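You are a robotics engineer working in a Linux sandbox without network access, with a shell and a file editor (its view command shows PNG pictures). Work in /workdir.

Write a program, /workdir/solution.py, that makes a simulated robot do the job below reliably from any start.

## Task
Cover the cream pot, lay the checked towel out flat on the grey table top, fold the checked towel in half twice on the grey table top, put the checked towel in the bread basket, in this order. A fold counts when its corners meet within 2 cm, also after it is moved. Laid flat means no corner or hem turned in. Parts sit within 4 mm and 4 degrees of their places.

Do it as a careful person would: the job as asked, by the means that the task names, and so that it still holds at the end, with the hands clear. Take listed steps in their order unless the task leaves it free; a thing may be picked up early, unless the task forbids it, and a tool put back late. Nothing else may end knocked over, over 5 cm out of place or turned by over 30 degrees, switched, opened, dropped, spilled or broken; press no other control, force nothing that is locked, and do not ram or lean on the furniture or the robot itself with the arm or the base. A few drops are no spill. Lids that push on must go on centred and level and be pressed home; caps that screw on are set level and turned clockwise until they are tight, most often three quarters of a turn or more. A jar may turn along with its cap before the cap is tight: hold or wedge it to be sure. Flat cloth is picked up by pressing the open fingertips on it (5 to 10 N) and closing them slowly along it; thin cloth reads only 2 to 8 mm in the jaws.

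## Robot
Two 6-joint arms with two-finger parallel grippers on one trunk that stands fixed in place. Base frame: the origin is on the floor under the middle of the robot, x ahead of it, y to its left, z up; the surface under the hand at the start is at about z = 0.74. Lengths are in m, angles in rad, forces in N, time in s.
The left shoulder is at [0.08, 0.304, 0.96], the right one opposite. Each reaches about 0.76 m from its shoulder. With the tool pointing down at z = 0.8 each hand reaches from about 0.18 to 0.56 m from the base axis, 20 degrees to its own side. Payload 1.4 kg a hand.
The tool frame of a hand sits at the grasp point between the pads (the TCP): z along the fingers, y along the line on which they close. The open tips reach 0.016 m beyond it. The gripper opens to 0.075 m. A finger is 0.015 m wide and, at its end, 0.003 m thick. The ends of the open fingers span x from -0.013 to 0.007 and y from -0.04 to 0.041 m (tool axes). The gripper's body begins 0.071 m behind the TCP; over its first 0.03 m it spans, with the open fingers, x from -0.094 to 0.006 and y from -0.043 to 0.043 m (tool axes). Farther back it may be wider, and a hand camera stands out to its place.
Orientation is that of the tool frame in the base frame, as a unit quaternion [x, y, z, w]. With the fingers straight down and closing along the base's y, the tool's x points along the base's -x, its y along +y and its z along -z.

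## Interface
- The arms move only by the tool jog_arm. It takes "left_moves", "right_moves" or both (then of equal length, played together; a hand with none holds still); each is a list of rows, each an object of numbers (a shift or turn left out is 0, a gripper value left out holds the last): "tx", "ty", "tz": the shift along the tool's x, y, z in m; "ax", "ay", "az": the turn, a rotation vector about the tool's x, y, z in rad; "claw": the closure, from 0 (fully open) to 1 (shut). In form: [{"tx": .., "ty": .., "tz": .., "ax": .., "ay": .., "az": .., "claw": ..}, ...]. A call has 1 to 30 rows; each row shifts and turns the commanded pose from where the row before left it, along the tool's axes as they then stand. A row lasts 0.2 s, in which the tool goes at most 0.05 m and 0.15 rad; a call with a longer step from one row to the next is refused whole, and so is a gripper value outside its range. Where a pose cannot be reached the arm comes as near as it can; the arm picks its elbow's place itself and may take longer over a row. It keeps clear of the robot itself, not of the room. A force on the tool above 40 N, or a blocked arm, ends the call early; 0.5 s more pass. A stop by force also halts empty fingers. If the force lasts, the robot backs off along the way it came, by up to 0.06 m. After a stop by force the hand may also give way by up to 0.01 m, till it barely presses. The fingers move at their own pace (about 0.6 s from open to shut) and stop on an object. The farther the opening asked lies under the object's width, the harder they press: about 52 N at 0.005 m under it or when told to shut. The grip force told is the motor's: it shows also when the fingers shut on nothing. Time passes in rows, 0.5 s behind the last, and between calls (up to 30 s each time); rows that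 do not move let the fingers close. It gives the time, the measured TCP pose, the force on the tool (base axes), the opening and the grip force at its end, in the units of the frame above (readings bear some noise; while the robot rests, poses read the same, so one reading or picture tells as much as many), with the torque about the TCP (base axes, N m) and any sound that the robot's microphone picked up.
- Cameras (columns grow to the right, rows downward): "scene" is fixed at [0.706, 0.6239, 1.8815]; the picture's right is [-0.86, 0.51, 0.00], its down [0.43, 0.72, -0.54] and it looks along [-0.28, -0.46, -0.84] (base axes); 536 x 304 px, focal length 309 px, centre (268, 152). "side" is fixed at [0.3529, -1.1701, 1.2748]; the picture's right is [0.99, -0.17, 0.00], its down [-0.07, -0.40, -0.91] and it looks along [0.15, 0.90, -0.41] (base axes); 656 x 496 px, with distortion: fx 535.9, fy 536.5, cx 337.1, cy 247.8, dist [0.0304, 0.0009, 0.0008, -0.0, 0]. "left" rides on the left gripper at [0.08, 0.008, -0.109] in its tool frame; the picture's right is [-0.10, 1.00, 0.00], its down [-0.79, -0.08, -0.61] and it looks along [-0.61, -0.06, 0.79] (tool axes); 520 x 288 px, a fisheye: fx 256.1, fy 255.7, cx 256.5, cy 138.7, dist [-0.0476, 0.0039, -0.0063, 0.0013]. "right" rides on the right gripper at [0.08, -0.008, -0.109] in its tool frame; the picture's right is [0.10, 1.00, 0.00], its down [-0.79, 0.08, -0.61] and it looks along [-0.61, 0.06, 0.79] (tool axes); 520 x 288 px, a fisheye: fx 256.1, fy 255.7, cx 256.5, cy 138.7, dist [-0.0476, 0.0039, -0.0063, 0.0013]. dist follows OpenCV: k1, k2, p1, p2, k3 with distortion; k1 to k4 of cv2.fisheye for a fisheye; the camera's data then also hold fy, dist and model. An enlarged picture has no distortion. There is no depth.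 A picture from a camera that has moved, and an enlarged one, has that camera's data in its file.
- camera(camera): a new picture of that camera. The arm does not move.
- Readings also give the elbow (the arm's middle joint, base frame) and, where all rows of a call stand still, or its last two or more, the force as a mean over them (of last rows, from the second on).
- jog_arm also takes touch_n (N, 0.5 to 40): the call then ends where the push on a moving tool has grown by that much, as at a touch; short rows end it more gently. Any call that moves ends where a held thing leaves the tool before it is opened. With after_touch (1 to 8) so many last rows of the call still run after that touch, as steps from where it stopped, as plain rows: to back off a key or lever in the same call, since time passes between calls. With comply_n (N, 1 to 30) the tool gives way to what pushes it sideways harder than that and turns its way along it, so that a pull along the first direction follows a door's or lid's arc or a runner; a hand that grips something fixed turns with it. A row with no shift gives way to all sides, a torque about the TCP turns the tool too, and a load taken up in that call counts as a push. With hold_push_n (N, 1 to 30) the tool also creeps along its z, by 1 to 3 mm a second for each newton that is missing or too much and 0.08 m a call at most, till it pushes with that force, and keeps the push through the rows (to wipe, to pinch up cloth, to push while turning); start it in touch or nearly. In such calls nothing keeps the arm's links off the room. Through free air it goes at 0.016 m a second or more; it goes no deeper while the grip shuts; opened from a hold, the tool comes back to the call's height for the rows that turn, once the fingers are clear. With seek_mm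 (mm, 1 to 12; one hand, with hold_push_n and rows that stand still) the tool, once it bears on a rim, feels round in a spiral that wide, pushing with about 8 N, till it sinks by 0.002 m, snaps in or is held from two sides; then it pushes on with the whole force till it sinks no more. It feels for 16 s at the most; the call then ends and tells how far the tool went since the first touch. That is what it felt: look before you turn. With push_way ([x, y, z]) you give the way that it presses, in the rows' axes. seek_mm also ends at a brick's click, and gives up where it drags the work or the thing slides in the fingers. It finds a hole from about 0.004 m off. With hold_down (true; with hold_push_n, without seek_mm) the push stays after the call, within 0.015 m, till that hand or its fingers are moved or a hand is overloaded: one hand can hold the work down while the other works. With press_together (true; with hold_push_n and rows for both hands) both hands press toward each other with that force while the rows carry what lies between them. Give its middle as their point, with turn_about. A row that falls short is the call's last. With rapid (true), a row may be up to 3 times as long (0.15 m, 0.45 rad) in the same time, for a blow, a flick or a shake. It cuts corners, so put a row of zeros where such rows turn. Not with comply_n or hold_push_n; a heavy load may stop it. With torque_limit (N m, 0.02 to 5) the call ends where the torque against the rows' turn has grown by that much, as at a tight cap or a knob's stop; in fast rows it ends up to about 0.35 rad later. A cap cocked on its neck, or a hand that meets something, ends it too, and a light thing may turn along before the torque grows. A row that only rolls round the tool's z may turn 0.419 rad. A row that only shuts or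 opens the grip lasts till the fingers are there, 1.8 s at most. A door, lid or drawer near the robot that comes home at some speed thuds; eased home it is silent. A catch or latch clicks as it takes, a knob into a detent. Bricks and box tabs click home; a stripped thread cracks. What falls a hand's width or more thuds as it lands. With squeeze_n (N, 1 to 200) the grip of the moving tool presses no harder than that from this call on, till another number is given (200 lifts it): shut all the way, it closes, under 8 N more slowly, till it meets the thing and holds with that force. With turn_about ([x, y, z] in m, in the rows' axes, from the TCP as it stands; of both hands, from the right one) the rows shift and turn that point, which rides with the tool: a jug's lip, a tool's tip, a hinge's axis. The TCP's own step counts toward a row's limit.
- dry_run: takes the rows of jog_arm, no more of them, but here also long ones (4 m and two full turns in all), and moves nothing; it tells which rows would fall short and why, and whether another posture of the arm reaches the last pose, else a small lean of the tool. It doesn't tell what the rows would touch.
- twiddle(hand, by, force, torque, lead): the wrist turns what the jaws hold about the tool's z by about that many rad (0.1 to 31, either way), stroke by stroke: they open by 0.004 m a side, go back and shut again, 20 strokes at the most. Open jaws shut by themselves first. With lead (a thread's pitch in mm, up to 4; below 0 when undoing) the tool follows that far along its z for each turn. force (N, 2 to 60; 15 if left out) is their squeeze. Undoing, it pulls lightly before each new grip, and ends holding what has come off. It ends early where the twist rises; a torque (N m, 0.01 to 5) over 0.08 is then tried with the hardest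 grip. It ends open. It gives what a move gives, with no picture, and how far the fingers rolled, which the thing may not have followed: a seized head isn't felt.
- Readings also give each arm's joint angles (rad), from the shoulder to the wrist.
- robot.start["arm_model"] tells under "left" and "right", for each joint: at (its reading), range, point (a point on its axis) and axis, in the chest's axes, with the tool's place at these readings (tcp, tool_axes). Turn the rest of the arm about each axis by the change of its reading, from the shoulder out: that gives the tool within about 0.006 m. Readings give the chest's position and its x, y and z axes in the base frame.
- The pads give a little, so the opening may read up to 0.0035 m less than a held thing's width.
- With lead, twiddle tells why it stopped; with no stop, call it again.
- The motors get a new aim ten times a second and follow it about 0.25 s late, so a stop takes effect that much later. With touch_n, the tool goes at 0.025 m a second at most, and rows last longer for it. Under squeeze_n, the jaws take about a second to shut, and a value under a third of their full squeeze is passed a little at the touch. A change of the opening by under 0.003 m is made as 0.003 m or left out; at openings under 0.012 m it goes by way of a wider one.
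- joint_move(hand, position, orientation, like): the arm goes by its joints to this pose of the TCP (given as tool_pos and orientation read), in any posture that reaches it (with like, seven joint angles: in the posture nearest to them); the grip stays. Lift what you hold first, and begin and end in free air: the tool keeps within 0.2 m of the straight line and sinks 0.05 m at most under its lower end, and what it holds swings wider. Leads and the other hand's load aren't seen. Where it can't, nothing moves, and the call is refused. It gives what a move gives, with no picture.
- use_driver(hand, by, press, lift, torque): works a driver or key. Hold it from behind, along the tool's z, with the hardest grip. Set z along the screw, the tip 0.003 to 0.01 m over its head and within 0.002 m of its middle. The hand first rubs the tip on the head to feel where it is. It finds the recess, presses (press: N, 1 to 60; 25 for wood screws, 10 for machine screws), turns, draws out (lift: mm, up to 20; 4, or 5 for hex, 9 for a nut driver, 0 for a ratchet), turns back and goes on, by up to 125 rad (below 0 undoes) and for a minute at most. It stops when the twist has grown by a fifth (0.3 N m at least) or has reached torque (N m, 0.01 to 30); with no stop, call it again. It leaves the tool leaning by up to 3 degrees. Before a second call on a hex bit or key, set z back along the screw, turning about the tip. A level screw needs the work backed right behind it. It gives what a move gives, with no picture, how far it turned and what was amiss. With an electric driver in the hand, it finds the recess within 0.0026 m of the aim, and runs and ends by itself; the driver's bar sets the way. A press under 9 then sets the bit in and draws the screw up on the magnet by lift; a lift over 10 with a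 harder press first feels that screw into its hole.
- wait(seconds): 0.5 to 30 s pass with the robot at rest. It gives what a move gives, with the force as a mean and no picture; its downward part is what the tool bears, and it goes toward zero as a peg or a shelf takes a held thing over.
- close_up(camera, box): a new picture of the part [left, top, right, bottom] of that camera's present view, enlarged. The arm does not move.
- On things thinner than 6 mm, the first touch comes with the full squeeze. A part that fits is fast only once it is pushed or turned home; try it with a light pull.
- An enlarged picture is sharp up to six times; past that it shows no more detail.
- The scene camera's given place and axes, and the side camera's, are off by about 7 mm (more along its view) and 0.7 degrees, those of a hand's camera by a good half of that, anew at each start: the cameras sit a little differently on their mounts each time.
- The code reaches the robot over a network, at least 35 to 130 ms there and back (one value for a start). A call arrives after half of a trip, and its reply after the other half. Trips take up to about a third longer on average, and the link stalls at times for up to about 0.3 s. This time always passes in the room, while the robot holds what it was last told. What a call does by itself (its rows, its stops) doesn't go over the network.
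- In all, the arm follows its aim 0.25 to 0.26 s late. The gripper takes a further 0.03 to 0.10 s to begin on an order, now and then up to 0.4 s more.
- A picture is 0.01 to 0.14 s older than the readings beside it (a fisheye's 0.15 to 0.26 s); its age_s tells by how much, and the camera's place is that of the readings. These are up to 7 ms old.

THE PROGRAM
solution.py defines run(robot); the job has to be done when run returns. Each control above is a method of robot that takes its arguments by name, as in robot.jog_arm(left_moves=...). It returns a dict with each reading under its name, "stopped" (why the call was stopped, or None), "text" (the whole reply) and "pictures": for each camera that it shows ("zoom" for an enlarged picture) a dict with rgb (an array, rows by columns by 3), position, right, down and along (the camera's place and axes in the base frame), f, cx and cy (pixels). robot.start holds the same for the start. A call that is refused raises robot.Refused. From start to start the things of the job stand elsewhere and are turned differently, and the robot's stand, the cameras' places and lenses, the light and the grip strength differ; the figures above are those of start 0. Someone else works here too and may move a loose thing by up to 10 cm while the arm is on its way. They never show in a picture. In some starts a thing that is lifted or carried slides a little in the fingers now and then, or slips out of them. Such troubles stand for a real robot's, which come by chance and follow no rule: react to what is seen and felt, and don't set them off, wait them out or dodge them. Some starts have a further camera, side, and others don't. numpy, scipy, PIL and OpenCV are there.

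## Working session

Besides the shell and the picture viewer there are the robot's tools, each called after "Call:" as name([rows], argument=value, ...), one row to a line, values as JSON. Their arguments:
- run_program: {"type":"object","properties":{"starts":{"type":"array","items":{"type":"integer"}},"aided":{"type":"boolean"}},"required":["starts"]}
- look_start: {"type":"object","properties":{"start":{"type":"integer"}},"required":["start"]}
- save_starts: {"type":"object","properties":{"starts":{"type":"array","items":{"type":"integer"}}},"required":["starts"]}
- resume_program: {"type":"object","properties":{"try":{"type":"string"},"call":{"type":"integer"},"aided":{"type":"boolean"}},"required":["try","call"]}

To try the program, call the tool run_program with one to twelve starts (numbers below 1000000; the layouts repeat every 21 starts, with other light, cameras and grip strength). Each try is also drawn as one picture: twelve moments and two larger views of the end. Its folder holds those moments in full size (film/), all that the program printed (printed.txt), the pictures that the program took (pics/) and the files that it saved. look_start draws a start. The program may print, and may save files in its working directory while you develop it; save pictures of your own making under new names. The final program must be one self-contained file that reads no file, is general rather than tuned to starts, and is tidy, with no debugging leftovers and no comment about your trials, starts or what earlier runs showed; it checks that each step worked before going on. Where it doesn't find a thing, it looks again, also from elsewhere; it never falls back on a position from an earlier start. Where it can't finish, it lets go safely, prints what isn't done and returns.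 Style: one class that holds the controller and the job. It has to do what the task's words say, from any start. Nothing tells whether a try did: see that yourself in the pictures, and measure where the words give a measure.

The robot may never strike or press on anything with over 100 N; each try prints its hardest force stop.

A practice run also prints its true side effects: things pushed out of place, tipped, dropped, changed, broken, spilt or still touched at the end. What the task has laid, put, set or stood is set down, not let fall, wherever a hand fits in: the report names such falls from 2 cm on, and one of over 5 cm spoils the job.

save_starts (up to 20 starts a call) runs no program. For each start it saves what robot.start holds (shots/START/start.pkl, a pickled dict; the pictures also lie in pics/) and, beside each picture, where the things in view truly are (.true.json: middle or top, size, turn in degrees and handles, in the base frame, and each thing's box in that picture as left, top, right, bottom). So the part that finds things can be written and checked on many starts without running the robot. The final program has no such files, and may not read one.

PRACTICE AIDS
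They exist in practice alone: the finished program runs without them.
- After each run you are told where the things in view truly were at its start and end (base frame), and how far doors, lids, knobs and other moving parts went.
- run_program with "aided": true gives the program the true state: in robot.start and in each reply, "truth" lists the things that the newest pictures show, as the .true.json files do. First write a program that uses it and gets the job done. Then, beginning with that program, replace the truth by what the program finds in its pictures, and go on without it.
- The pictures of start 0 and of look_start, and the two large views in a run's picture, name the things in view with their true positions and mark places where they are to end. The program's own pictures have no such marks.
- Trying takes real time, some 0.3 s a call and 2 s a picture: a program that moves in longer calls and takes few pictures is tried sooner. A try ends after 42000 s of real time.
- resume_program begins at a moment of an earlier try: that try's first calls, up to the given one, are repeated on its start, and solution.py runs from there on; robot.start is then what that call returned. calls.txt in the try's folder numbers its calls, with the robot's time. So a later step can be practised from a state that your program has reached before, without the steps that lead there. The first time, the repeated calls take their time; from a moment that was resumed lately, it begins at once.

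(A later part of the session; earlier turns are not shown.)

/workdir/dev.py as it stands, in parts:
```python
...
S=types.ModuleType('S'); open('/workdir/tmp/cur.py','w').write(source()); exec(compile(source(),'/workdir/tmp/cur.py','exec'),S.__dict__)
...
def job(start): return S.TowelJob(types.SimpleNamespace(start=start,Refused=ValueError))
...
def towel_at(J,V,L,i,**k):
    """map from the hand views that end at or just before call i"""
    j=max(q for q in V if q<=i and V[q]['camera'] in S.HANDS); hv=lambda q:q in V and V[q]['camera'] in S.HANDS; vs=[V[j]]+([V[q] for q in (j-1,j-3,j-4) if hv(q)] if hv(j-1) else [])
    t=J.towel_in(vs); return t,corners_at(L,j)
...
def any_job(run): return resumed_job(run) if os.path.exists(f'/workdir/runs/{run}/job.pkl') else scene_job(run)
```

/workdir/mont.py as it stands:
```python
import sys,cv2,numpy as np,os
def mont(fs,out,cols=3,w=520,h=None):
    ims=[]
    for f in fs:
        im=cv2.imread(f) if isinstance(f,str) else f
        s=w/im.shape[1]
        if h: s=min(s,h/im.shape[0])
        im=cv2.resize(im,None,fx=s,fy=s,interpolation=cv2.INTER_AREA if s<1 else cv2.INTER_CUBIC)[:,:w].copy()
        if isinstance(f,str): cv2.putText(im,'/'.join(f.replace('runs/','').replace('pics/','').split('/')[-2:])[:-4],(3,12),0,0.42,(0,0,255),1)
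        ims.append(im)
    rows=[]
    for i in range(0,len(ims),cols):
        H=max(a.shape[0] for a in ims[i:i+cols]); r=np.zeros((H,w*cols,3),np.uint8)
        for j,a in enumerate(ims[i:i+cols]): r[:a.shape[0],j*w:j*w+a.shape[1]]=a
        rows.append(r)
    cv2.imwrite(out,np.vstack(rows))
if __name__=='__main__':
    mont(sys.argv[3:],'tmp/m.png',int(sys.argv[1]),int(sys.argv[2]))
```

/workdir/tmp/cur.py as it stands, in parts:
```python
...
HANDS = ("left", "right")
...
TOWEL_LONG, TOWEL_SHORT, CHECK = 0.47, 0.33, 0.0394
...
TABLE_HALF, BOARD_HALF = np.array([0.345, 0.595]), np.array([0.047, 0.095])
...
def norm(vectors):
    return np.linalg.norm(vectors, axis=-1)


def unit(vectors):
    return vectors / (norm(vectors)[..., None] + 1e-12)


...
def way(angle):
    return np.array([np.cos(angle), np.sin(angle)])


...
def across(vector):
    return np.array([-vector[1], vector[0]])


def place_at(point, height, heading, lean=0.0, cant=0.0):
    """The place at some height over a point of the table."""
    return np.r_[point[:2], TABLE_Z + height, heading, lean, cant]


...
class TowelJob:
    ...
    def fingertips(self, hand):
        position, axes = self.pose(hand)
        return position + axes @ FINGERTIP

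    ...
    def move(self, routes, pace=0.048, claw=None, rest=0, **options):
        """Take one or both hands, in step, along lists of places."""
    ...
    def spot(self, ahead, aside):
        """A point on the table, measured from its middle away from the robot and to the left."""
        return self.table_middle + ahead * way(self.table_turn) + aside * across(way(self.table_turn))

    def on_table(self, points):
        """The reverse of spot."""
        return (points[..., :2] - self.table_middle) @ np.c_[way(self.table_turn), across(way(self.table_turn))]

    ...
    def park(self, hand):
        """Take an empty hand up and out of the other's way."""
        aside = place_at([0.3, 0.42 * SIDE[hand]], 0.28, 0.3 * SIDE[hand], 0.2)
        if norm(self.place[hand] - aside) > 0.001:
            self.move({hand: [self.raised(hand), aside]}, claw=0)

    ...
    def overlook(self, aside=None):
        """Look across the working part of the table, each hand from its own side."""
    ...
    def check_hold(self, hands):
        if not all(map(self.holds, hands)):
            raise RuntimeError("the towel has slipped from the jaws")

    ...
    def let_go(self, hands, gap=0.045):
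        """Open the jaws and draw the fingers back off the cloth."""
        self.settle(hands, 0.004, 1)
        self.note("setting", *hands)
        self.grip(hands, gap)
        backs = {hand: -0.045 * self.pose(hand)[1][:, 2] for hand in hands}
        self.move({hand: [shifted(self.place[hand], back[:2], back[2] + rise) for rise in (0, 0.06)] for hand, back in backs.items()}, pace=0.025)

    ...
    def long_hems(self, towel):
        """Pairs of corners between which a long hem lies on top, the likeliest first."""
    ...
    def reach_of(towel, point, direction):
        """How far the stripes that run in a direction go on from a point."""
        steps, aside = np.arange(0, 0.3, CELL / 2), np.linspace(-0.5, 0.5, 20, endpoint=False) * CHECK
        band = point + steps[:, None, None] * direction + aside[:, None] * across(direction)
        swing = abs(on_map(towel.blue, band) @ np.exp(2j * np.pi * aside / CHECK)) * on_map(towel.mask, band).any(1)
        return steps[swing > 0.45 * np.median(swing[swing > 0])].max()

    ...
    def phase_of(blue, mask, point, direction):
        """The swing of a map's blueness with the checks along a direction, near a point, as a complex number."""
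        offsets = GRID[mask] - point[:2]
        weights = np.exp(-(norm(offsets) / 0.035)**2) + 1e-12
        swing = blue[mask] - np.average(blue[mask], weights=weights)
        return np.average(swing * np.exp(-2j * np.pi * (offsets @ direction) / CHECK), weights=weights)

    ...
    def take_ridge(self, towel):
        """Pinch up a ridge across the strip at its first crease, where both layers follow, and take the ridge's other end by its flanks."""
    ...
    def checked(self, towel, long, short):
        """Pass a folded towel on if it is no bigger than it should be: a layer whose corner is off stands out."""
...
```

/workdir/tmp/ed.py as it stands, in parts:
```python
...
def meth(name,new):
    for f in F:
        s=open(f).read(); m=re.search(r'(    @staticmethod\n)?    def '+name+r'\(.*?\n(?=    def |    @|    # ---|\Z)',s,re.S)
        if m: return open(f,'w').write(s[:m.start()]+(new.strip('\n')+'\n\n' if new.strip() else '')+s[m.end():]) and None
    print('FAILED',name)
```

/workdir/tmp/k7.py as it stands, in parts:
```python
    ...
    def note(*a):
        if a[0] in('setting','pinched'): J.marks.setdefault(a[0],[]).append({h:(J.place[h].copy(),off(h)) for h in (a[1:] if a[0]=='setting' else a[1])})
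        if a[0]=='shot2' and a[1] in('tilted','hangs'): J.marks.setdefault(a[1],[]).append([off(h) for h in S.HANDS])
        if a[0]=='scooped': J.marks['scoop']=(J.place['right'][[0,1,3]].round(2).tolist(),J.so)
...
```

```bash
cd /workdir; cat tmp/k7.py; cat tmp/ord.py; cat tmp/rounds.py; cat tmp/ed.py; cat dev.py; cat tmp/t1.py
```

```text
import sys,traceback,time; sys.path.insert(0,'.'); sys.path.insert(0,'tmp')
from k4 import *
from k9 import parts
from scipy.spatial.distance import cdist
body=np.vstack([v[::2] for v in parts(.04).values()])
for s in map(int,sys.argv[1:]) if sys.argv[1:] else [k for k in range(21) if k!=3]:
    J=fake(s); bad=[]; info=[]
    if os.environ.get('ST'): J.steepest=float(os.environ['ST'])
    def rect(m,u,a,b):
        d=S.GRID-m; k=(abs(d@u)<a)&(abs(d@S.across(u))<b); return N(seen=k|True,blue=0,area=1,mask=k,points=S.GRID[k],weave=k*1j,corners=[],colours=np.zeros(3))
    def t(name,seen,f):
        J.towel_in=lambda v:seen; J.place={h:S.place_at([0.3,.3*S.SIDE[h]],.28,0) for h in S.HANDS}; J.aimed={h:J.command(h,J.place[h]) for h in S.HANDS}
        try: return f()
        except (RuntimeError,ValueError) as e:
            fr=[q.name for q in traceback.extract_tb(e.__traceback__)][2:]; bad.append(f'{name}/{"/".join(q for q in fr if q not in("move","<listcomp>","command"))}: {str(e)}')
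    J.same_corner=lambda t,c:c; J.pose=lambda h:J.aimed[h]
    J.reach_of=lambda t,p,d:((t.points-p)[abs((t.points-p)@S.across(d))<.02]@d).max(); J.level=lambda h:0; J.phase_of=lambda *a:np.exp(1.33j); J.mapped=lambda *a:(0,True); J.miss=lambda *a:0.; J.opening=lambda h:.003; J.blueness=lambda v:0; J.checked=lambda t,*a:t; J.find_basket=lambda v:True
    J.last=None; fo=J.follow; J.gap=9; J.marks={}
    def off(h):
        o=J.orientation(h,J.place[h]); return 9 if o is None else round(float(S.norm(S.turn_between(o,S.axes_at(J.place[h])))),2)
    def note(*a):
        if a[0] in('setting','pinched'): J.marks.setdefault(a[0],[]).append({h:(J.place[h].copy(),off(h)) for h in (a[1:] if a[0]=='setting' else a[1])})
        if a[0]=='shot2' and a[1] in('tilted','hangs'): J.marks.setdefault(a[1],[]).append([off(h) for h in S.HANDS])
        if a[0]=='scooped': J.marks['scoop']=(J.place['right'][[0,1,3]].round(2).tolist(),J.so)
    J.note=note
    def follow(paths,claw=None,**k):
        for i in range(len(next(iter(paths.values())))):
            P=[(lambda p:p[0]+body@p[1].T)(paths[h][i] if h in paths else J.aimed[h]) for h in S.HANDS]; J.gap=min(J.gap,cdist(*P).min())
        fo(paths,claw,**k)
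        if np.all(claw==0.47): J.so=off('right')
    J.follow=follow; u=S.way(J.table_turn)
    flat=rect(J.spot(-.173,J.centre),u,.165,.236); t('f1',flat,lambda:J.fold_lengthwise(flat))
    e=J.marks['setting'][0]; m=(e['left'][0]+e['right'][0])[:2]/2+.058*u
    if os.environ.get('M'): m=np.array(eval(os.environ['M']))
    strip=rect(m,u,.086,.24); J.gap=9; J.marks={}; t('f2',strip,lambda:J.fold_across(strip)); gap=J.gap
    end,o=J.marks['setting'][-1]['left'] if len(J.marks.get('setting',[]))>1 else (np.zeros(6),9)
    v=S.way(end[3]); mid=end[:2]-.058*v+.11*S.across(v); C=J.on_table(np.array([mid+.0825*a*v+.1175*b*S.across(v) for a,b in S.SIGNS]))
    info+=['strip',m.round(2),'tilt',J.marks.get('tilted'),J.marks.get('hangs',[[0]])[0][0],'end',end[[0,1,3]].round(2),o,'xt',C[:,0].min().round(3),C[:,0].max().round(3),'ytmax',C[:,1].max().round(2),'gap',round(gap,3)]
    pack=rect(mid,v,.086,.122); t('basket',pack,lambda:J.put_in_basket(pack))
    print(s,J.table_middle.round(2),*info,J.marks.get('scoop'),*[b for b in bad if 'does not lie in the b' not in b],sorted(set(map(str,J.jumps)))[:3],flush=True)
import re,sys,glob,numpy as np
for run in sys.argv[1:]:
  for f in sorted(glob.glob(f'runs/{run}_start*/out.txt')):
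    L=[l for l in open(f)]; s=re.search(r'start(\d+)',f)[1]; seq=[]
    for i,l in enumerate(L):
        if ']  towel' in l and '[[' in l:
            C=np.array(eval(l[l.index('[['):l.index(']]')+2]))*1000; op=float(l.split(']]')[1].split()[0])
            if op>.75 or not seq:
                near=np.argsort(C[:,0]); nl,nr=sorted(near[:2],key=lambda k:-C[k,1]); fl,fr=sorted(near[2:],key=lambda k:-C[k,1])
                t='%d%d%d%d(%.2f)'%(fl,nl,nr,fr,op)+('z'+','.join('%d'%(z-740) for z in C[:,2]) if op>.9 else '')
                if not seq: t='heap '+str((C[:,:2]-C[:,:2].mean(0)).round().astype(int).tolist())
                if not seq or seq[-1]!=t: seq.append(t)
    print(run,s,*seq)
import re,sys,glob
run=sys.argv[1]
for f in sorted(glob.glob(f'runs/{run}_start*/out.txt'),key=lambda f:int(re.search(r'start(\d+)',f)[1])):
    s=re.search(r'start(\d+)',f)[1]
    if sys.argv[2:] and s not in sys.argv[2:]: continue
    o=[]; op=None
    for l in open(f):
        l=re.sub(r'np\.float\d+\(([^)]*)\)',r'\1',l).replace('np.','').strip(); m=re.match(r'\[(\d+) (\d+)s \d+r\]\s+(.*)',l)
        if not m: continue
        c,t,x=m.groups(); x=x.replace("'left': ",'L').replace("'right': ",'R').replace('True_','T').replace('False_','F').replace('True','T').replace('False','F').replace(', ',',')
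        if x.startswith('layout'): o.append(x)
        if x.startswith('towel'): op=x.split()[-2]
        if x.startswith('flat?'): o.append(f'={op}@{c}')
        if x.startswith('ROUND'): o.append('\n  '+t+'s '+x[6:].split(' [')[1][:30])
        if x.startswith("LAY"): o.append(x.split()[2]+f"({c})")
        if x.startswith("stretched"): o.append("s"+x.split()[1])
        if x.startswith('slide'): o.append('slide')
        if x.startswith(('misses','scooped')): o.append(x.replace('misses ','m'))
        if x.startswith(('FLAT','FOLDED')): o.append('\n ')
        if x.startswith(('TROUBLE','RECOVER','NOT',"FLAT","FOLDED","DONE","Runt")): o.append(f'[{c}] '+x[:120])
    print(s,*o)
"""rep(old,new), meth(name,new): edit whichever src part holds it; failures are printed, not raised"""
import glob,re
F=sorted(glob.glob('/workdir/src/[0-9]*.py'))
def rep(a,b):
    hit=[(f,open(f).read()) for f in F if a in open(f).read()]
    if len(hit)!=1 or hit[0][1].count(a)!=1: return print('FAILED',[(f,s.count(a)) for f,s in hit],a[:90])
    open(hit[0][0],'w').write(hit[0][1].replace(a,b))
def meth(name,new):
    for f in F:
        s=open(f).read(); m=re.search(r'(    @staticmethod\n)?    def '+name+r'\(.*?\n(?=    def |    @|    # ---|\Z)',s,re.S)
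        if m: return open(f,'w').write(s[:m.start()]+(new.strip('\n')+'\n\n' if new.strip() else '')+s[m.end():]) and None
    print('FAILED',name)
"""offline helpers"""
import glob,pickle,json,sys,os,types,numpy as np,cv2
from mont import mont
np.set_printoptions(precision=4,suppress=True,linewidth=200)
def source(): return ''.join(open(f).read() for f in sorted(glob.glob('/workdir/src/[0-9]*.py')))
S=types.ModuleType('S'); open('/workdir/tmp/cur.py','w').write(source()); exec(compile(source(),'/workdir/tmp/cur.py','exec'),S.__dict__)
def log(run):
    L=pickle.load(open(f'/workdir/runs/{run}/log.pkl','rb'))
    for n,k,r in L:
        for p in r.get('pictures',{}).values():
            if isinstance(p['rgb'],bytes): p['rgb']=cv2.imdecode(np.frombuffer(p['rgb'],np.uint8),1)[...,::-1].copy()
    return L
def job(start): return S.TowelJob(types.SimpleNamespace(start=start,Refused=ValueError))
def truth(s):
    th={}
    for f in glob.glob(f'/workdir/shots/{s%21}/pics/*.true.json')+glob.glob(f'/workdir/shots/{s%21+21}/pics/*.true.json'):
        for t in json.load(open(f))['things']: th[t['name']]=t
    return th
def rect(c,size,yaw,z):
    a=np.radians(yaw); R=np.array([[np.cos(a),-np.sin(a)],[np.sin(a),np.cos(a)]])
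    C=np.array([[-1,-1],[1,-1],[1,1],[-1,1],[-1,-1]])*np.array(size[:2])/2@R.T+c[:2]
    P=np.vstack([np.linspace(C[i],C[i+1],40) for i in range(4)]); return np.c_[P,np.full(len(P),z)]
def draw(v,pts=(),k=1,col=(0,0,255),r=1,im=None):
    if im is None: im=cv2.resize(v['rgb'][...,::-1],None,fx=k,fy=k,interpolation=cv2.INTER_CUBIC).copy()
    for P in pts:
        for u in S.project(v,np.reshape(P,(-1,3))):
            if abs(u).max()<1e4: cv2.circle(im,(int((u[0]+.5)*k),int((u[1]+.5)*k)),r,col,-1)
    return im
def outlines(th):
    a=np.linspace(0,6.3,40); c=th['sour cream pot']['centre']; T=th['grey table top']; B=th['basket']; Sb=th['serving board']
    return np.c_[c[0]+.037*np.cos(a),c[1]+.037*np.sin(a),a*0+.803],rect(T['top'],T['size'],T['yaw'],.74),rect(B['top'],[.235,.305],B['yaw']+90,.785),rect(Sb['centre'],Sb['size'],Sb['yaw'],.748)
def replay(run):
    """job with calibration and all views {call: view}"""
    L=log(run); J=job(L[0][2]); V={}
    for i,(n,k,r) in enumerate(L):
        if 'left_tool_pos' in r: J.state=r
        if n in('camera','close_up'): V[i]=J.view_of(k['camera'],r['pictures'].get('zoom') or r['pictures'][k['camera']])
    f=f'/workdir/runs/{run}/cal.pkl'
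    if os.path.exists(f): J.joint_error,J.base_error,J.mount=pickle.load(open(f,'rb'))
    else:
        J.calibrate([v for v in V.values() if v['camera'] in S.HANDS and v.get('model')=='fisheye'][:12 if run<'014' else 16]); pickle.dump((J.joint_error,J.base_error,J.mount),open(f,'wb'))
    for v in V.values():
        if v['camera'] in S.HANDS: J.locate(v)
    return J,V,L
def heat(x,lo,hi): return cv2.applyColorMap(np.clip((np.nan_to_num(x,nan=lo)-lo)/(hi-lo)*255,0,255).astype(np.uint8),cv2.COLORMAP_JET)
def show_towel(t,k=2,pts=(),box=None,dots=()):
    im=np.clip(np.exp(t.colours)*140,0,255).astype(np.uint8)[...,::-1]*t.seen[...,None]
    c=t.points.mean(0); lo,hi=(np.array([c[0]-.23,c[1]-.33]),np.array([c[0]+.23,c[1]+.33])) if box is None else map(np.array,box)
    i0=np.maximum(((lo-S.GRID[0,0])/S.CELL).astype(int),0); i1=((hi-S.GRID[0,0])/S.CELL).astype(int)
    cut=lambda a:cv2.resize(a[i0[0]:i1[0],i0[1]:i1[1]],None,fx=k,fy=k,interpolation=cv2.INTER_LINEAR)
    im=cut(im.astype(np.uint8)).copy(); m=cut(t.mask.astype(np.uint8)*255)>127; im[m^S.ndimage.binary_erosion(m)]=(0,255,255)
    px=lambda p:tuple((((np.array(p[:2])-S.GRID[0,0])/S.CELL-i0+.5)*k).astype(int)[::-1].tolist())
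    for c in t.corners: cv2.circle(im,px(c.tip),4,(0,0,255),1); cv2.line(im,px(c.tip),px(c.tip+c.inward*.025),(0,0,255),2)
    for p in pts: cv2.drawMarker(im,px(p),(0,255,0),cv2.MARKER_TILTED_CROSS,9,2)
    for p in dots: cv2.circle(im,px(p),4,(255,0,255),-1)
    return im[::-1,::-1].copy()
def scene_job(run):
    J,V,L=replay(run); th={}
    for n,k,r in L:
        for t in r.get('truth',[]): th.setdefault(t['name'],t)
    T=th['grey table top']; J.table_middle=np.array(T['top'][:2]); J.table_turn=np.radians(T['yaw']+90); J.note=lambda *a:None
    J.pot=np.r_[J.spot(.05,.305),.803,0,0]; J.lid=J.pot.copy(); J.board_edge=.003
    B=th['basket']; J.basket=np.r_[B['top'][:2],np.radians(B['yaw']+90)]; J.centre=np.clip(J.on_table(np.array([.4,0]))[1],0.26,0.345)
    a=J.basket[2]-J.table_turn; J.basket_edge=J.on_table(J.basket)[1]+abs(np.sin(a))*0.15+np.cos(a)*0.1175
    return J,V,L
def corners_at(L,i):
    for n,k,r in L[i::-1]:
        for t in r.get('truth',[]):
            if t['name']=='checked towel': return np.array(t['own_corners'])
    return []
def towel_at(J,V,L,i,**k):
    """map from the hand views that end at or just before call i"""
    j=max(q for q in V if q<=i and V[q]['camera'] in S.HANDS); hv=lambda q:q in V and V[q]['camera'] in S.HANDS; vs=[V[j]]+([V[q] for q in (j-1,j-3,j-4) if hv(q)] if hv(j-1) else [])
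    t=J.towel_in(vs); return t,corners_at(L,j)
def label(im,s): cv2.putText(im,s,(3,14),0,0.5,(0,255,0),1); return im
def resumed_job(run):
    """job and views of a run that saved job.pkl (resumed or not)"""
    L=log(run); f=f'/workdir/runs/{run}/start.pkl'; J=job(pickle.load(open(f,'rb')) if os.path.exists(f) else L[0][2]); J.__dict__.update(pickle.load(open(f'/workdir/runs/{run}/job.pkl','rb'))); J.note=lambda *a:None; V={}
    if J.board is None: J.board=np.r_[J.spot(J.board_edge+.047,.355),J.table_turn]; J.lane=-.17
    for i,(n,k,r) in enumerate(L):
        if 'left_tool_pos' in r: J.state=r
        if n in('camera','close_up'): V[i]=J.view_of(k['camera'],r['pictures'].get('zoom') or r['pictures'][k['camera']])
    return J,V,L
def any_job(run): return resumed_job(run) if os.path.exists(f'/workdir/runs/{run}/job.pkl') else scene_job(run)
ORDER={'061_start142':[2,1,0,3],'061_start131':[2,1,0,3],'061_start143':[2,1,0,3],'061_start130':[2,1,0,3]}
def rel(J,R,tag,cams=()):
    C=true(J,R)[V.get('order',[2,1,0,3])]; P=C.mean(0)
    for cam in cams:
        if cam in R.start['pictures']: dev_zoom(J,cam,P+[-.03,-.02,.03],.11)
    D=C-np.median(C,0)
    R.say(tag,'x',mm(D[:,0]),'y',mm(D[:,1]),'z',mm(D[:,2]),'max',round(1000*max(norm((a-b)[:2]) for a in C for b in C)),round(1000*max(norm(a-b) for a in C for b in C)),'from hand',mm(P-J.fingertips('left')),'table',mm(J.on_table(P)),mm(P[2]-.74))
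def held(J):
    J.place['right']=rolled(np.r_[J.fingertips('right'),J.table_turn,.15,0],1.1); J.place['left']=np.r_[J.fingertips('left'),J.table_turn,0,0]
def pair(J,apart,far,tilt):
    ahead,h,k=way(J.table_turn),J.table_turn,tilt/.42; tip=far+k*np.array([-.025,.05]); z=.24+.05*k
    return {'left':[place_at(tip,z,h+.05-.1*k,.19+.43*k,-.45)],'right':[place_at(tip-np.cos(tilt)*apart*ahead,z-np.sin(tilt)*apart,h-.05+.15*k,.12+.45*k,.7-.03*k)]}
def course(J,rows):
    lane=max(-.215,J.abreast(.3))
    return [place_at(J.spot(lane+a,TABLE_HALF[1]-i),z,J.table_turn+h,lean,cant) for i,a,z,h,lean,cant in rows]
def finish(J,R):
    J.let_go(['left'],.025); J.park('left'); rel(J,R,'END',('side','scene'))
def experiment(R):
    J,s=restore(R); J.note=lambda *a:None
    if V.get('held',1):
        held(J); apart,far=norm(J.fingertips('left')-J.fingertips('right'))+.004,J.place['left'][:2].copy()
        for k,t in enumerate(V['tilts']): J.move(pair(J,apart,far,t),pace=.03,rest=2); rel(J,R,'tilt %.2f'%t,('side','scene')*(k in(0,len(V['tilts'])-1)))
        J.let_go(['right'],.03); J.park('right'); rel(J,R,'alone')
    else: J.place['left']=np.r_[J.fingertips('left'),V['at']]
    for part in V['comb']:
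        J.move({'left':course(J,part)},pace=.022 if part[0][2]<.2 else .035,rest=1); rel(J,R,'comb %s'%(part[-1],),('side',))
    finish(J,R)
```

```bash
cd /workdir; cp -r src src_063; cat > tmp/p1.py <<'EOF'
exec(open('/workdir/tmp/ed.py').read())
meth('fold_across','''
    def hang_by_ridge(self):
        """Lift the strip by its ridge, tilt it to the slant that it keeps in the left hand alone, and take the right hand away."""
        apart, far = norm(self.fingertips("left") - self.fingertips("right")) + 0.004, self.place["left"][:2].copy()
        ahead, heading = way(self.table_turn), self.table_turn
        self.move({"left": [place_at(far, 0.24, heading + 0.05, 0.19, -0.45)],
                   "right": [place_at(far - apart * ahead, 0.24, heading - 0.05, 0.12, 0.7)]}, pace=0.03, rest=1)
        far += [-0.025, 0.05]
        self.move({"left": [place_at(far, 0.29, heading - 0.05, 0.62, -0.44)],
                   "right": [place_at(far - 0.913 * apart * ahead, 0.29 - 0.408 * apart, heading + 0.1, 0.57, 0.67)]}, pace=0.01, rest=2)
        self.check_hold(HANDS)
        self.note("shot2", "tilted")
        self.let_go(["right"], 0.03)
        self.park("right")

    def fold_across(self, towel):
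        """Hang the strip by its middle over the table's left edge and draw it back, which combs both halves out evenly. Returns the packet."""
        self.take_ridge(towel)
        self.hang_by_ridge()
        travel = np.clip(TABLE_HALF[1] - self.on_table(np.array([0.4, 0.08]))[1], 0.3, 0.44)
        course = [place_at(self.spot(min(ahead, -0.145 + 0.3 * (travel - inward)), TABLE_HALF[1] - inward), height, self.table_turn + swing, lean, cant)
                  for inward, ahead, height, swing, lean, cant in
                  ((-0.06, -0.215, 0.27, 0, 0.6, 0), (-0.06, -0.215, 0.1, 0, 0.6, 0), (0.02, -0.205, 0.08, 0, 0.47, 0.18),
                   (0.08, -0.175, 0.06, 0, 0.35, 0.4), (0.13, -0.145, 0.04, 0, 0.22, 0.55), (0.21, -0.105, 0.03, 0, 0.2, 0.65),
                   (0.125 + 0.4 * travel, -0.105, 0.025, -0.1, 0.18, 0.8), (travel, -0.145, 0.022, -0.3, 0.15, 0.8))]
        self.move({"left": course[:1]}, pace=0.035, rest=3)
        self.note("shot2", "hangs")
        self.move({"left": course[1:]}, pace=0.022, rest=1)
        self.check_hold(["left"])
        self.note("shot2", "drawn")
        self.let_go(["left"], 0.025)
        return self.checked(self.overlook(TABLE_HALF[1] - travel + 0.11), TOWEL_LONG / 2, TOWEL_SHORT / 2)
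''')
EOF
python3 tmp/p1.py; export OMP_NUM_THREADS=1; time python3 tmp/k7.py
```

```text
0 [ 0.48 -0.02] strip [0.35 0.07] tilt [[0.0, 0.0]] 0.0 end [ 0.34  0.13 -0.3 ] 0.0 xt -0.281 -0.054 ytmax 0.41 gap 0.034 ([0.29, 0.18, -0.3], 0.4) []
1 [ 0.58 -0.22] strip [0.39 0.05] tilt [[0.0, 0.0]] 0.0 end [ 0.44  0.07 -0.3 ] 0.1 xt -0.281 -0.054 ytmax 0.55 gap 0.036 ([0.39, 0.12, -0.3], 0.0) []
2 [ 0.64 -0.18] strip [0.39 0.05] tilt [[0.0, 0.0]] 0.0 end [ 0.49  0.08 -0.3 ] 0.23 xt -0.281 -0.054 ytmax 0.51 gap 0.036 ([0.44, 0.13, -0.3], 0.0) []
4 [ 0.54 -0.38] strip [ 0.35 -0.04] tilt [[0.0, 0.0]] 0.0 end [ 0.39 -0.08 -0.3 ] 0.57 xt -0.281 -0.054 ytmax 0.55 gap 0.03 ([0.34, -0.03, -0.3], 0.0) []
5 [ 0.58 -0.22] strip [0.39 0.05] tilt [[0.0, 0.0]] 0.0 end [ 0.44  0.07 -0.3 ] 0.1 xt -0.281 -0.054 ytmax 0.55 gap 0.036 ([0.39, 0.12, -0.3], 0.0) []
6 [ 0.58 -0.12] strip [0.39 0.06] tilt [[0.0, 0.0]] 0.0 end [ 0.44  0.08 -0.3 ] 0.08 xt -0.281 -0.054 ytmax 0.46 gap 0.036 ([0.39, 0.13, -0.3], 0.0) []
7 [ 0.58 -0.22] strip [0.39 0.05] tilt [[0.0, 0.0]] 0.0 end [ 0.44  0.07 -0.3 ] 0.1 xt -0.281 -0.054 ytmax 0.55 gap 0.036 ([0.39, 0.12, -0.3], 0.0) []
8 [ 0.54 -0.38] strip [ 0.35 -0.04] tilt [[0.0, 0.0]] 0.0 end [ 0.39 -0.08 -0.3 ] 0.57 xt -0.281 -0.054 ytmax 0.55 gap 0.03 ([0.34, -0.03, -0.3], 0.0) []
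9 [ 0.58 -0.12] strip [0.39 0.05] tilt [[0.0, 0.0]] 0.0 end [ 0.44  0.08 -0.3 ] 0.08 xt -0.281 -0.054 ytmax 0.46 gap 0.036 ([0.39, 0.13, -0.3], 0.0) []
10 [ 0.58 -0.12] strip [0.39 0.05] tilt [[0.0, 0.0]] 0.0 end [ 0.44  0.08 -0.3 ] 0.08 xt -0.281 -0.054 ytmax 0.46 gap 0.036 ([0.39, 0.13, -0.3], 0.0) []
11 [ 0.58 -0.22] strip [0.39 0.05] tilt [[0.0, 0.0]] 0.0 end [ 0.44  0.07 -0.3 ] 0.1 xt -0.281 -0.054 ytmax 0.55 gap 0.036 ([0.39, 0.12, -0.3], 0.0) []
12 [ 0.54 -0.08] strip [0.35 0.05] tilt [[0.0, 0.0]] 0.0 end [ 0.39  0.08 -0.3 ] 0.0 xt -0.281 -0.054 ytmax 0.41 gap 0.034 ([0.34, 0.13, -0.3], 0.0) []
13 [ 0.54 -0.18] strip [0.35 0.05] tilt [[0.0, 0.0]] 0.0 end [ 0.39  0.08 -0.3 ] 0.0 xt -0.281 -0.054 ytmax 0.51 gap 0.034 ([0.34, 0.13, -0.3], 0.0) []
14 [ 0.58 -0.02] strip [0.39 0.09] tilt [[0.0, 0.0]] 0.0 end [ 0.44  0.13 -0.3 ] 0.0 xt -0.281 -0.054 ytmax 0.41 gap 0.036 ([0.39, 0.18, -0.3], 0.0) []
15 [ 0.48 -0.12] strip [0.35 0.05] tilt [[0.0, 0.0]] 0.0 end [ 0.34  0.08 -0.3 ] 0.0 xt -0.281 -0.054 ytmax 0.46 gap 0.034 ([0.29, 0.13, -0.3], 0.4) []
16 [ 0.58 -0.02] strip [0.39 0.13] tilt [[0.0, 0.0]] 0.0 end [ 0.44  0.13 -0.3 ] 0.0 xt -0.281 -0.054 ytmax 0.41 gap 0.036 ([0.39, 0.18, -0.3], 0.0) []
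17 [ 0.58 -0.22] strip [0.39 0.05] tilt [[0.0, 0.0]] 0.0 end [ 0.44  0.07 -0.3 ] 0.1 xt -0.281 -0.054 ytmax 0.55 gap 0.036 ([0.39, 0.12, -0.3], 0.0) []
18 [ 0.48 -0.12] strip [0.35 0.05] tilt [[0.0, 0.0]] 0.0 end [ 0.34  0.08 -0.3 ] 0.0 xt -0.281 -0.054 ytmax 0.46 gap 0.034 ([0.29, 0.13, -0.3], 0.4) []
19 [ 0.54 -0.18] strip [0.35 0.05] tilt [[0.0, 0.0]] 0.0 end [ 0.39  0.08 -0.3 ] 0.0 xt -0.281 -0.054 ytmax 0.51 gap 0.034 ([0.34, 0.13, -0.3], 0.0) []
20 [ 0.58 -0.12] strip [0.39 0.05] tilt [[0.0, 0.0]] 0.0 end [ 0.44  0.08 -0.3 ] 0.08 xt -0.281 -0.054 ytmax 0.46 gap 0.036 ([0.39, 0.13, -0.3], 0.0) []
real	0m10.680s
user	0m9.921s
sys	0m0.325s
```

```bash
cd /workdir; python3 tmp/ord.py 061 060 058 056 | cut -c1-420; python3 tmp/rounds.py 061 | cut -c1-330
```

```text
061 126 heap [[-36, -52], [-39, 84], [10, 36], [64, -70]]
061 128 heap [[-37, -49], [-35, 96], [22, 35], [49, -81]] 1230(0.94)z1,1,5,2 1230(0.96)z1,1,6,1 1230(0.91)z1,1,4,1
061 130 heap [[-41, -46], [-27, 90], [14, 40], [55, -85]] 2103(0.95)z1,1,17,12 2103(0.99)z1,-6,13,12 2103(1.00)z1,1,12,12 2103(0.89)
061 131 heap [[-58, -30], [-1, 91], [30, 40], [30, -100]] 2103(0.96)z4,1,1,1 2103(0.88)
061 133 heap [[-51, -28], [-3, 101], [35, 28], [20, -100]] 1230(0.99)z2,2,6,3 1230(0.89)
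061 136
061 138 heap [[-31, -52], [-50, 83], [3, 46], [78, -77]] 1230(0.93)z10,1,2,14 1230(0.97)z9,1,4,16 1230(0.91)z4,1,1,14
061 141 heap [[-46, -45], [-44, 102], [30, 37], [61, -94]] 2103(0.94)z4,1,1,4 2103(0.89)
061 142 heap [[-66, -39], [-31, 96], [45, 38], [53, -96]] 2103(0.99)z8,2,6,2 2103(0.91)z7,3,5,1
061 143 heap [[-46, -42], [-32, 98], [28, 32], [50, -86]] 1230(0.87) 2103(0.95)z1,7,1,1 2103(0.89)
061 145 heap [[-47, -43], [-35, 86], [7, 41], [75, -84]]
061 146 heap [[-47, -38], [-19, 96], [27, 38], [38, -96]] 2103(0.77) 2103(0.76) 2103(0.99)z1,1,1,1 2103(0.92)z1,1,1,1
060 106 heap [[-2, -232], [0, 229], [2, 232], [0, -228]]
058 106
056 106 heap [[-2, -232], [-1, 228], [1, 231], [1, -228]]
126 layout 0 [35] TROUBLE lid the lid is not where it was =0.23@84 
  106s ] s0.561 s0.442 toward(142) =0.27@154 
  225s ] s0.414 s0.42 toward(195) =0.32@207 
  332s (0.39,T,F)] s0.407 toward(225) =0.32@237 
  383s ] s0.547 [289] TROUBLE the towel lies out of reach =0.53@301 
  503s ] s0.432 s0.558 [369] TROUBLE the towel's corner is not in view =0.29@381 
  646s ]
128 layout 2 =0.19@71 
  90s ] s0.466 [121] TROUBLE the towel's corner is not in view =0.33@133 
  204s ] s0.583 s0.427 toward(192) =0.4@204 
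  332s ] s0.578 s0.431 toward(246) =0.75@258 
  432s (0.99,T,T),(0.5,F,T)] s0.43 away(276) =0.94@288 
  486s (1.04,F,T),(0.83,T,F)] slide =0.96@300 
  [300] FLAT m{L-2.6,R-2.6} 
  [331] FOLDED 0.519 [11. 10.] WORST 4 GAP [[2,0,3],[3,-3,5],[0,-475,-2],[-1,478,0]] m{R-0.5} 
  [376] FOLDED 0.255 [10.9  6.1] WORST 15 GAP [[6,-14,-1],[0,-5,6],[3,-8,-8],[3,-1,1]] scooped 0.0032 
  [405] FOLDED 0.276 [ 9.9 16.6] WORST 13 GAP [[-10,-4,0],[-1,3,6],[-11,-6,-7],[2,-1,1]] [414] DONE
130 layout 4 =0.19@72 
  94s ] s0.47 s0.396 toward(131) =0.39@143 
  222s ] s0.582 s0.44 toward(184) =0.34@196 
  320s ] s0.498 s0.425 toward(239) =0.69@251 
  423s (0.64,F,F),(0.58,T,T),(0.36,F, s0.438 away(269) =0.95@281 
  471s (1.09,F,T),(0.8,T,F)] slide =0.99@293 
  488s (1.05,F,T),(1.01,T,T)] slide =1.0@305 
  [305] FLAT m{L1.4,R-4.2} m{R-2.1} 
  [340] FOLDED 0.533 [13.7 10. ] WORST 10 GAP [[-7,-1,0],[-3,-10,-4],[-4,-454,11],[0,463,-7]] m{R2.4} 
  [386] FOLDED 0.255 [16.8 -1.1] WORST 16 GAP [[3,10,-1],[-4,9,-11],[9,-5,-5],[-2,6,15]] scooped 0.0031 
  [415] FOLDED 0.299 [24.8 22.8] WORST 18 GAP [[9,3,-1],[6,-1,-13],[-3,-11,0],[6,15,12]] [423] DONE
131 layout 5 =0.23@72 
  89s ] s0.547 s0.426 toward(130) =0.68@142 
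  206s (0.89,T,T)] s0.44 away(161) =0.96@173 
  [173] FLAT m{L0.7,R-4.4} m{R-2.9} 
  [211] FOLDED 0.536 [14.3 18. ] WORST 8 GAP [[-3,-5,0],[-4,-7,-1],[7,-472,0],[-6,474,1]] m{R-0.4} 
  [253] FOLDED 0.271 [17.1 16.2] WORST 20 GAP [[6,7,5],[-17,10,-6],[18,-3,-11],[5,0,22]] scooped 0.0032 
  [282] FOLDED 0.279 [15.9 14.5] WORST 16 GAP [[8,0,3],[0,5,-1],[-2,-12,0],[10,7,4]] [291] DONE =0.27@306 
  438s ] [326] TROUBLE the towel lies out of reach =0.15@337 
  488s ] [355] TROUBLE the towel lies out of reach =0.17@366 
  530s ] [384] TROUBLE the towel lies out of reach =0.16@395 
  572s ] [413] TROUBLE the towel lies out of reach =0.15@424 
  614s ] [442] TROUBLE the towel lies out of reach =0.15@453 
  656s ]
133 layout 7 =0.21@74 
  96s ] s0.57 s0.545 s0.511 s0.394 toward(191) =0.36@203 
  343s ] s0.581 s0.436 toward(245) =0.72@257 
  434s (0.88,T,T),(0.57,F,T)] s0.442 away(276) =0.99@288 
  [288] FLAT m{L-3.9,R-3.9} m{L4.6,R-3.5} m{L-4.1,R-5.3} m{L-2.0,R4.1} 
  [341] FOLDED 0.531 [ 7.2 21.2] WORST 6 GAP [[3,-5,4],[2,-1,2],[8,-476,2],[-7,472,0]] m{R-6.3} m{R-7.8} m{R-4.1} m{R-3.0} 
  [407] FOLDED 0.264 [ 9.6 15.8] WORST 16 GAP [[10,-13,-2],[0,-7,1],[5,-7,-5],[5,1,2]] scooped 0.003 
  [435] FOLDED 0.273 [10.1 15.2] WORST 11 GAP [[-7,-6,0],[-2,4,4],[-8,-8,-6],[3,-2,2]] [444] DONE
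136 layout 10 [42] TROUBLE lid a move fell short (stopped in row 4 (left hand): the held thing left the tool; the commanded pose is now the [60] TROUBLE lid a move fell short (stopped in row 1 (left hand): the held thing left the tool; the commanded pose is now the [73] TROUBLE lid the lid is not where it was [86] TROUBLE lid th
138 layout 12 =0.21@72 
  90s ] s0.58 s0.403 toward(132) =0.39@144 
  220s ] s0.505 s0.326 s0.584 s0.394 toward(219) =0.68@231 
  395s (0.72,T,T)] s0.432 away(248) =0.93@260 
  439s (0.84,T,F)] s0.434 toward(278) =0.7@290 
  486s (0.93,T,F)] s0.419 toward(307) =0.7@319 
  538s (1.02,T,T)] s0.441 away(338) =0.97@350 
  [350] FLAT m{L-5.7,R-3.9} m{L-1.4,R-2.5} 
  [389] FOLDED 0.519 [10.9 14.5] WORST 7 GAP [[7,-2,9],[5,-2,-1],[-4,-476,7],[6,476,3]] m{R-1.6} 
  [434] FOLDED 0.265 [11.7 13. ] WORST 11 GAP [[6,-9,-7],[0,-10,-3],[4,1,-6],[2,0,2]] scooped 0.0031 
  [463] FOLDED 0.275 [10.6 18.6] WORST 12 GAP [[-7,-8,-6],[-5,-1,0],[-3,-8,-7],[1,1,1]] [472] DONE
141 layout 15 =0.21@75 
  93s ] s0.579 s0.412 toward(132) =0.68@144 
  215s (1.01,T,T),(0.4,F,F)] s0.427 away(161) =0.94@173 
  [173] FLAT m{L-4.0,R-5.4} m{L-7.2,R-3.1} m{L2.7} 
  [217] FOLDED 0.529 [16.7  6.2] WORST 4 GAP [[-4,-2,-1],[-3,-3,-1],[13,-474,0],[-14,475,0]] m{R2.5} 
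  [263] FOLDED 0.256 [18.6 -1.9] WORST 19 GAP [[0,9,3],[-16,8,-1],[15,-3,-15],[1,4,19]] scooped 0.0058 
  [293] FOLDED 0.256 [17.1 10.4] WORST 18 GAP [[10,3,4],[3,4,-2],[-3,-10,-1],[10,9,7]] [302] DONE =0.24@317 
  457s ] s0.293 [366] TROUBLE the towel's corner is not in view =0.27@378 
  567s ] s0.411 s0.439 toward(437) =0.31@449 
  699s ]
142 layout 16 =0.21@73 
  92s ] s0.497 s0.442 toward(133) =0.69@145 
  215s (0.95,T,T),(0.61,F,F)] s0.438 away(162) =0.99@174 
  [174] FLAT m{L-0.6,R-1.6} 
  [205] FOLDED 0.533 [15.5 11.1] WORST 6 GAP [[-6,-2,0],[-2,-3,-7],[-9,-476,-3],[5,477,10]] m{R0.4} 
  [252] FOLDED 0.265 [18.4 11.2] WORST 34 GAP [[-2,11,5],[-29,9,-8],[30,-1,-17],[-3,3,30]] scooped 0.0031 
  [282] FOLDED 0.282 [14.5 19.8] WORST 14 GAP [[7,1,4],[8,11,-7],[-5,-6,0],[4,-4,11]] [291] DONE =0.26@306 
  445s ] [338] TROUBLE the towel lies out of reach =0.12@355 
  540s ] s0.427 s0.416 toward(415) =0.27@427 
  671s ]
143 layout 17 =0.19@71 
  91s ] s0.576 s0.429 toward(132) =0.4@144 
  223s ] s0.55 s0.447 s0.543 s0.576 s0.431 toward(247) =0.65@259 
  440s (0.66,T,T)] s0.427 away(278) =0.87@290 
  496s (0.77,T,F),(0.59,F,F)] s0.426 toward(307) =0.75@319 
  546s (0.98,T,T)] s0.434 away(337) =0.95@349 
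  [349] FLAT m{L-2.4,R-6.4} m{R0.8} 
  [386] FOLDED 0.537 [17. 12.] WORST 36 GAP [[-1,-5,0],[-36,-2,0],[39,-471,6],[-4,468,-6]] m{R-2.8} 
  [432] FOLDED 0.273 [16.7 12.1] WORST 44 GAP [[3,2,1],[-36,11,-6],[43,-11,-3],[-4,2,10]] scooped 0.0032 
  [461] FOLDED 0.289 [22.1 20. ] WORST 46 GAP [[2,-1,1],[10,30,-6],[-18,-42,-1],[10,11,8]] [470] DONE
145 layout 19 =0.2@72 
  87s ] s0.515 s0.445 s0.564 s0.447 s0.548 [198] TROUBLE the towel has slipped from the jaws =0.32@215 
  364s ] s0.514 s0.45 s0.524 s0.44 toward(306) =0.51@318 
  555s (0.32,T,F)] s0.422 toward(337) =0.71@349 
  612s (0.5,F,F)] s0.42 toward(366) =0.45@378 
  658s (0.36,T,F)]
146 layout 20 =0.22@74 
  93s ] s0.553 s0.417 toward(133) =0.77@145 
  228s (0.98,T,T),(0.46,F,F)] slide =0.76@157 
  245s (1.03,T,T),(0.99,F,T)] slide =0.99@169 
  [169] FLAT m{L-2.2,R-4.0} m{R0.3} 
  [206] FOLDED 0.539 [16.8 16.9] WORST 4 GAP [[-3,-1,-1],[-4,-2,-1],[-2,-478,3],[3,479,-3]] m{R1.5} 
  [251] FOLDED 0.27 [16.  10.5] WORST 22 GAP [[2,10,0],[-10,11,-6],[14,-8,-4],[-2,7,10]] scooped 0.0032 
  [280] FOLDED 0.29 [19. 19.] WORST 21 GAP [[8,2,1],[5,8,-4],[-3,-16,-4],[6,10,9]] [289] DONE =0.27@304 
  448s ] [336] TROUBLE the towel lies out of reach =0.14@353 
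  533s ] s0.358 [403] TROUBLE the towel's corner is not in view =0.57@415 
  647s ]
```

```bash
cd /workdir; cat > tmp/ph.py <<'EOF'
import sys,re,glob; sys.path.insert(0,'.')
from dev import *
def hem_phase(J,t,hem):
    L,R=hem.corners['left'].tip,hem.corners['right'].tip; along=S.unit(L-R)
    inward=S.across(along)*np.sign(S.across(along)@(hem.corners['left'].inward+hem.corners['right'].inward))
    out=[]
    for share in (0.15,0.3,0.5,0.7,0.85):
        p=L+share*(R-L)+0.04*inward; e=p-J.reach_of(t,p,-inward)*inward
        out.append(J.phase_of(t.blue,t.mask,e+S.CHECK*inward,inward))
    return np.array(out)
for run in sorted(glob.glob('runs/%s_start*'%sys.argv[1])):
    name=run.split('/')[1]
    if not os.path.exists(run+'/job.pkl'): continue
    J,V,L=any_job(name)
    for l in open(run+'/out.txt'):
        m=re.match(r'\[(\d+) .*?\] flat\? ([\d.]+)',l)
        if m and float(m[2])>.45:
            i=int(m[1]); t,C=towel_at(J,V,L,i)
            for hem in J.long_hems(t):
                ids=[int(S.norm(C[:,:2]-hem.corners[h].tip).argmin()) for h in S.HANDS]; d=[round(1000*S.norm(C[:,:2]-hem.corners[h].tip).min()) for h in S.HANDS]
                p=hem_phase(J,t,hem); print(name,i,round(t.area,2),'far' if hem.far else 'near',hem.clean,ids,d,np.angle(p).round(1),round(float(np.angle(p.sum())),2),round(abs(p.sum())/abs(p).sum(),2),flush=True)
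EOF
export OMP_NUM_THREADS=1; time python3 tmp/ph.py 061
```

```text
061_start128 258 0.78 far True [1, 0] [7, 6] [-2.8 -2.6 -2.6 -2.5 -2.2] -2.53 0.98
061_start128 258 0.78 near True [2, 3] [73, 5] [ 2.   3.  -1.9  0.4  2. ] 2.27 0.43
061_start128 288 0.98 near True [2, 3] [3, 4] [-0.4 -0.7 -0.8 -0.6 -0.7] -0.65 0.99
061_start128 288 0.98 far False [1, 0] [4, 3] [-1.1 -2.4 -2.4 -2.7 -2.3] -2.41 0.96
061_start128 300 1.02 near True [2, 3] [4, 6] [-0.4 -0.7 -0.7 -0.6 -0.8] -0.65 0.99
061_start128 300 1.02 far True [1, 0] [6, 4] [-2.4 -2.3 -1.9 -2.5 -2.4] -2.32 0.98
061_start130 251 0.71 near False [1, 0] [5, 46] [ 0.7 -2.9 -2.5 -2.4  0.5] -3.11 0.15
061_start130 251 0.71 far True [2, 3] [4, 6] [-0.8 -3.1 -2.1 -1.8  1.7] -1.82 0.67
061_start130 251 0.71 near False [1, 0] [5, 41] [ 0.5 -2.3 -2.5  2.8  0.7] -2.33 0.12
061_start130 281 0.98 near True [1, 0] [6, 5] [-2.7 -2.6 -2.3 -2.4 -2.4] -2.47 0.99
061_start130 281 0.98 far False [2, 3] [4, 8] [-0.  -0.8 -0.8 -0.4 -0.6] -0.6 0.97
061_start130 293 0.99 near True [1, 0] [28, 5] [ 0.4 -0.1 -0.4 -1.4 -2.1] -0.69 0.63
061_start130 293 0.99 far True [2, 3] [6, 7] [-0.5 -0.5 -0.7 -0.7 -0.5] -0.59 0.99
061_start130 305 1.02 far True [2, 3] [9, 7] [-0.6 -0.7 -0.9 -0.7 -0.8] -0.73 0.99
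061_start130 305 1.02 near True [1, 0] [17, 5] [-1.7 -1.7 -1.2 -1.8 -2.3] -1.79 0.94
061_start131 142 0.71 far True [2, 3] [4, 4] [-0.4 -0.9 -1.  -0.5 -1.1] -0.77 0.96
061_start131 173 1.02 near True [1, 0] [4, 4] [-2.7 -2.4  3.1 -2.8 -2.9] -2.78 0.97
061_start131 173 1.02 far False [2, 3] [7, 1] [-0.3 -0.7 -1.1 -0.8 -0.7] -0.76 0.97
061_start133 257 0.76 far True [1, 0] [6, 2] [-2.9 -2.2 -1.2 -1.2 -1.9] -1.88 0.79
061_start133 257 0.76 near True [2, 3] [6, 66] [-1.3  1.4 -0.1 -1.9 -2.4] -1.84 0.24
061_start133 288 1.05 far True [1, 0] [3, 2] [-2.8 -2.7 -2.7 -2.9 -2.4] -2.71 0.98
061_start133 288 1.05 near True [2, 3] [7, 6] [-0.6 -0.5 -0.9 -0.7 -0.6] -0.67 0.99
061_start138 231 0.71 far True [1, 0] [10, 3] [-2.5  1.4 -1.  -2.6 -2.4] -2.28 0.68
061_start138 260 0.98 far False [1, 0] [8, 7] [-2.4 -2.4 -2.8 -2.5 -1.4] -2.37 0.92
061_start138 290 0.73 far False [2, 3] [6, 3] [-0.8 -0.8 -0.9 -1.  -0.7] -0.81 0.99
061_start138 319 0.73 far True [1, 0] [9, 2] [-2.7 -2.8 -3.  -2.9 -2.5] -2.79 0.99
061_start138 350 1.02 far False [1, 0] [8, 4] [-2.8 -2.8 -3.1 -2.6 -1.9] -2.66 0.94
061_start138 350 1.02 near False [2, 3] [10, 19] [-0.7 -0.5 -0.6 -0.7 -0.8] -0.67 1.0
061_start141 144 0.7 far True [2, 3] [4, 1] [ 1.3  1.3 -0.8 -0.6 -0.5] 0.03 0.58
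061_start141 144 0.7 near False [1, 0] [55, 17] [ 1.8  2.4 -0.2 -2.5 -1.6] -2.5 0.16
061_start141 173 0.98 far True [2, 3] [4, 4] [ 0.1 -0.8 -1.1 -0.6 -0.7] -0.68 0.94
061_start142 145 0.72 far True [2, 3] [10, 4] [-0.4 -0.8 -0.3 -0.5 -0.8] -0.57 0.98
061_start142 145 0.72 near False [1, 0] [94, 17] [ 2.1  2.3 -2.  -1.1 -2.1] -2.97 0.37
061_start142 174 1.04 far True [2, 3] [10, 6] [-0.7 -0.6 -1.9 -0.8 -0.5] -0.81 0.9
061_start142 174 1.04 near True [1, 0] [3, 4] [-2.2 -2.7 -2.9 -2.9 -3.1] -2.76 0.95
061_start143 259 0.68 far True [1, 0] [6, 1] [-1.3  1.   2.1  1.8 -2.1] 2.78 0.17
061_start143 290 0.91 far False [1, 0] [6, 8] [-2.3 -2.8 -2.7 -2.8 -2.3] -2.6 0.98
061_start143 290 0.91 near False [2, 3] [5, 5] [ 2.7 -0.1 -1.  -1.2 -1.1] -0.94 0.71
061_start143 319 0.79 far False [2, 3] [9, 4] [-0.8 -0.7 -0.8 -0.6 -0.8] -0.77 1.0
061_start143 349 1.01 far True [2, 3] [3, 13] [-0.  -0.7 -1.1 -0.9 -0.8] -0.73 0.94
061_start145 318 0.52 far False [2, 3] [3, 6] [-0.8 -0.3 -0.7 -0.6  1.5] -0.46 0.85
061_start145 349 0.75 far False [1, 0] [12, 3] [-2.7 -2.6 -2.4 -2.5 -1.8] -2.41 0.95
061_start145 349 0.75 near False [2, 3] [56, 71] [-0.8 -0.9 -1.  -1.3 -0.1] -0.84 0.92
061_start145 378 0.47 far False [2, 0] [38, 5] [-2.3 -2.7 -2.7 -2.6 -2.2] -2.51 0.98
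061_start146 145 0.81 far True [2, 3] [5, 3] [-0.7 -0.8 -0.5 -0.6 -1.1] -0.74 0.98
061_start146 145 0.81 near False [1, 0] [60, 8] [-1.4  0.7  1.1 -0.8  2.5] -0.2 0.55
061_start146 157 0.75 far True [2, 3] [5, 2] [-0.7 -0.9 -0.7 -0.7 -0.9] -0.77 0.99
061_start146 157 0.75 near True [1, 0] [67, 4] [-0.9 -1.2 -1.6 -2.  -1.8] -1.49 0.92
061_start146 169 1.05 near True [1, 0] [2, 3] [-2.5 -2.2 -2.7 -3.  -3.1] -2.71 0.95
061_start146 169 1.05 far True [2, 3] [5, 4] [-0.5 -0.7 -1.2 -0.7 -0.8] -0.77 0.97
061_start146 169 1.05 near False [1, 0] [2, 61] [-2.6 -2.3 -2.3 -2.8 -2.8] -2.55 0.98
real	0m25.941s
user	0m24.979s
sys	0m0.568s
```

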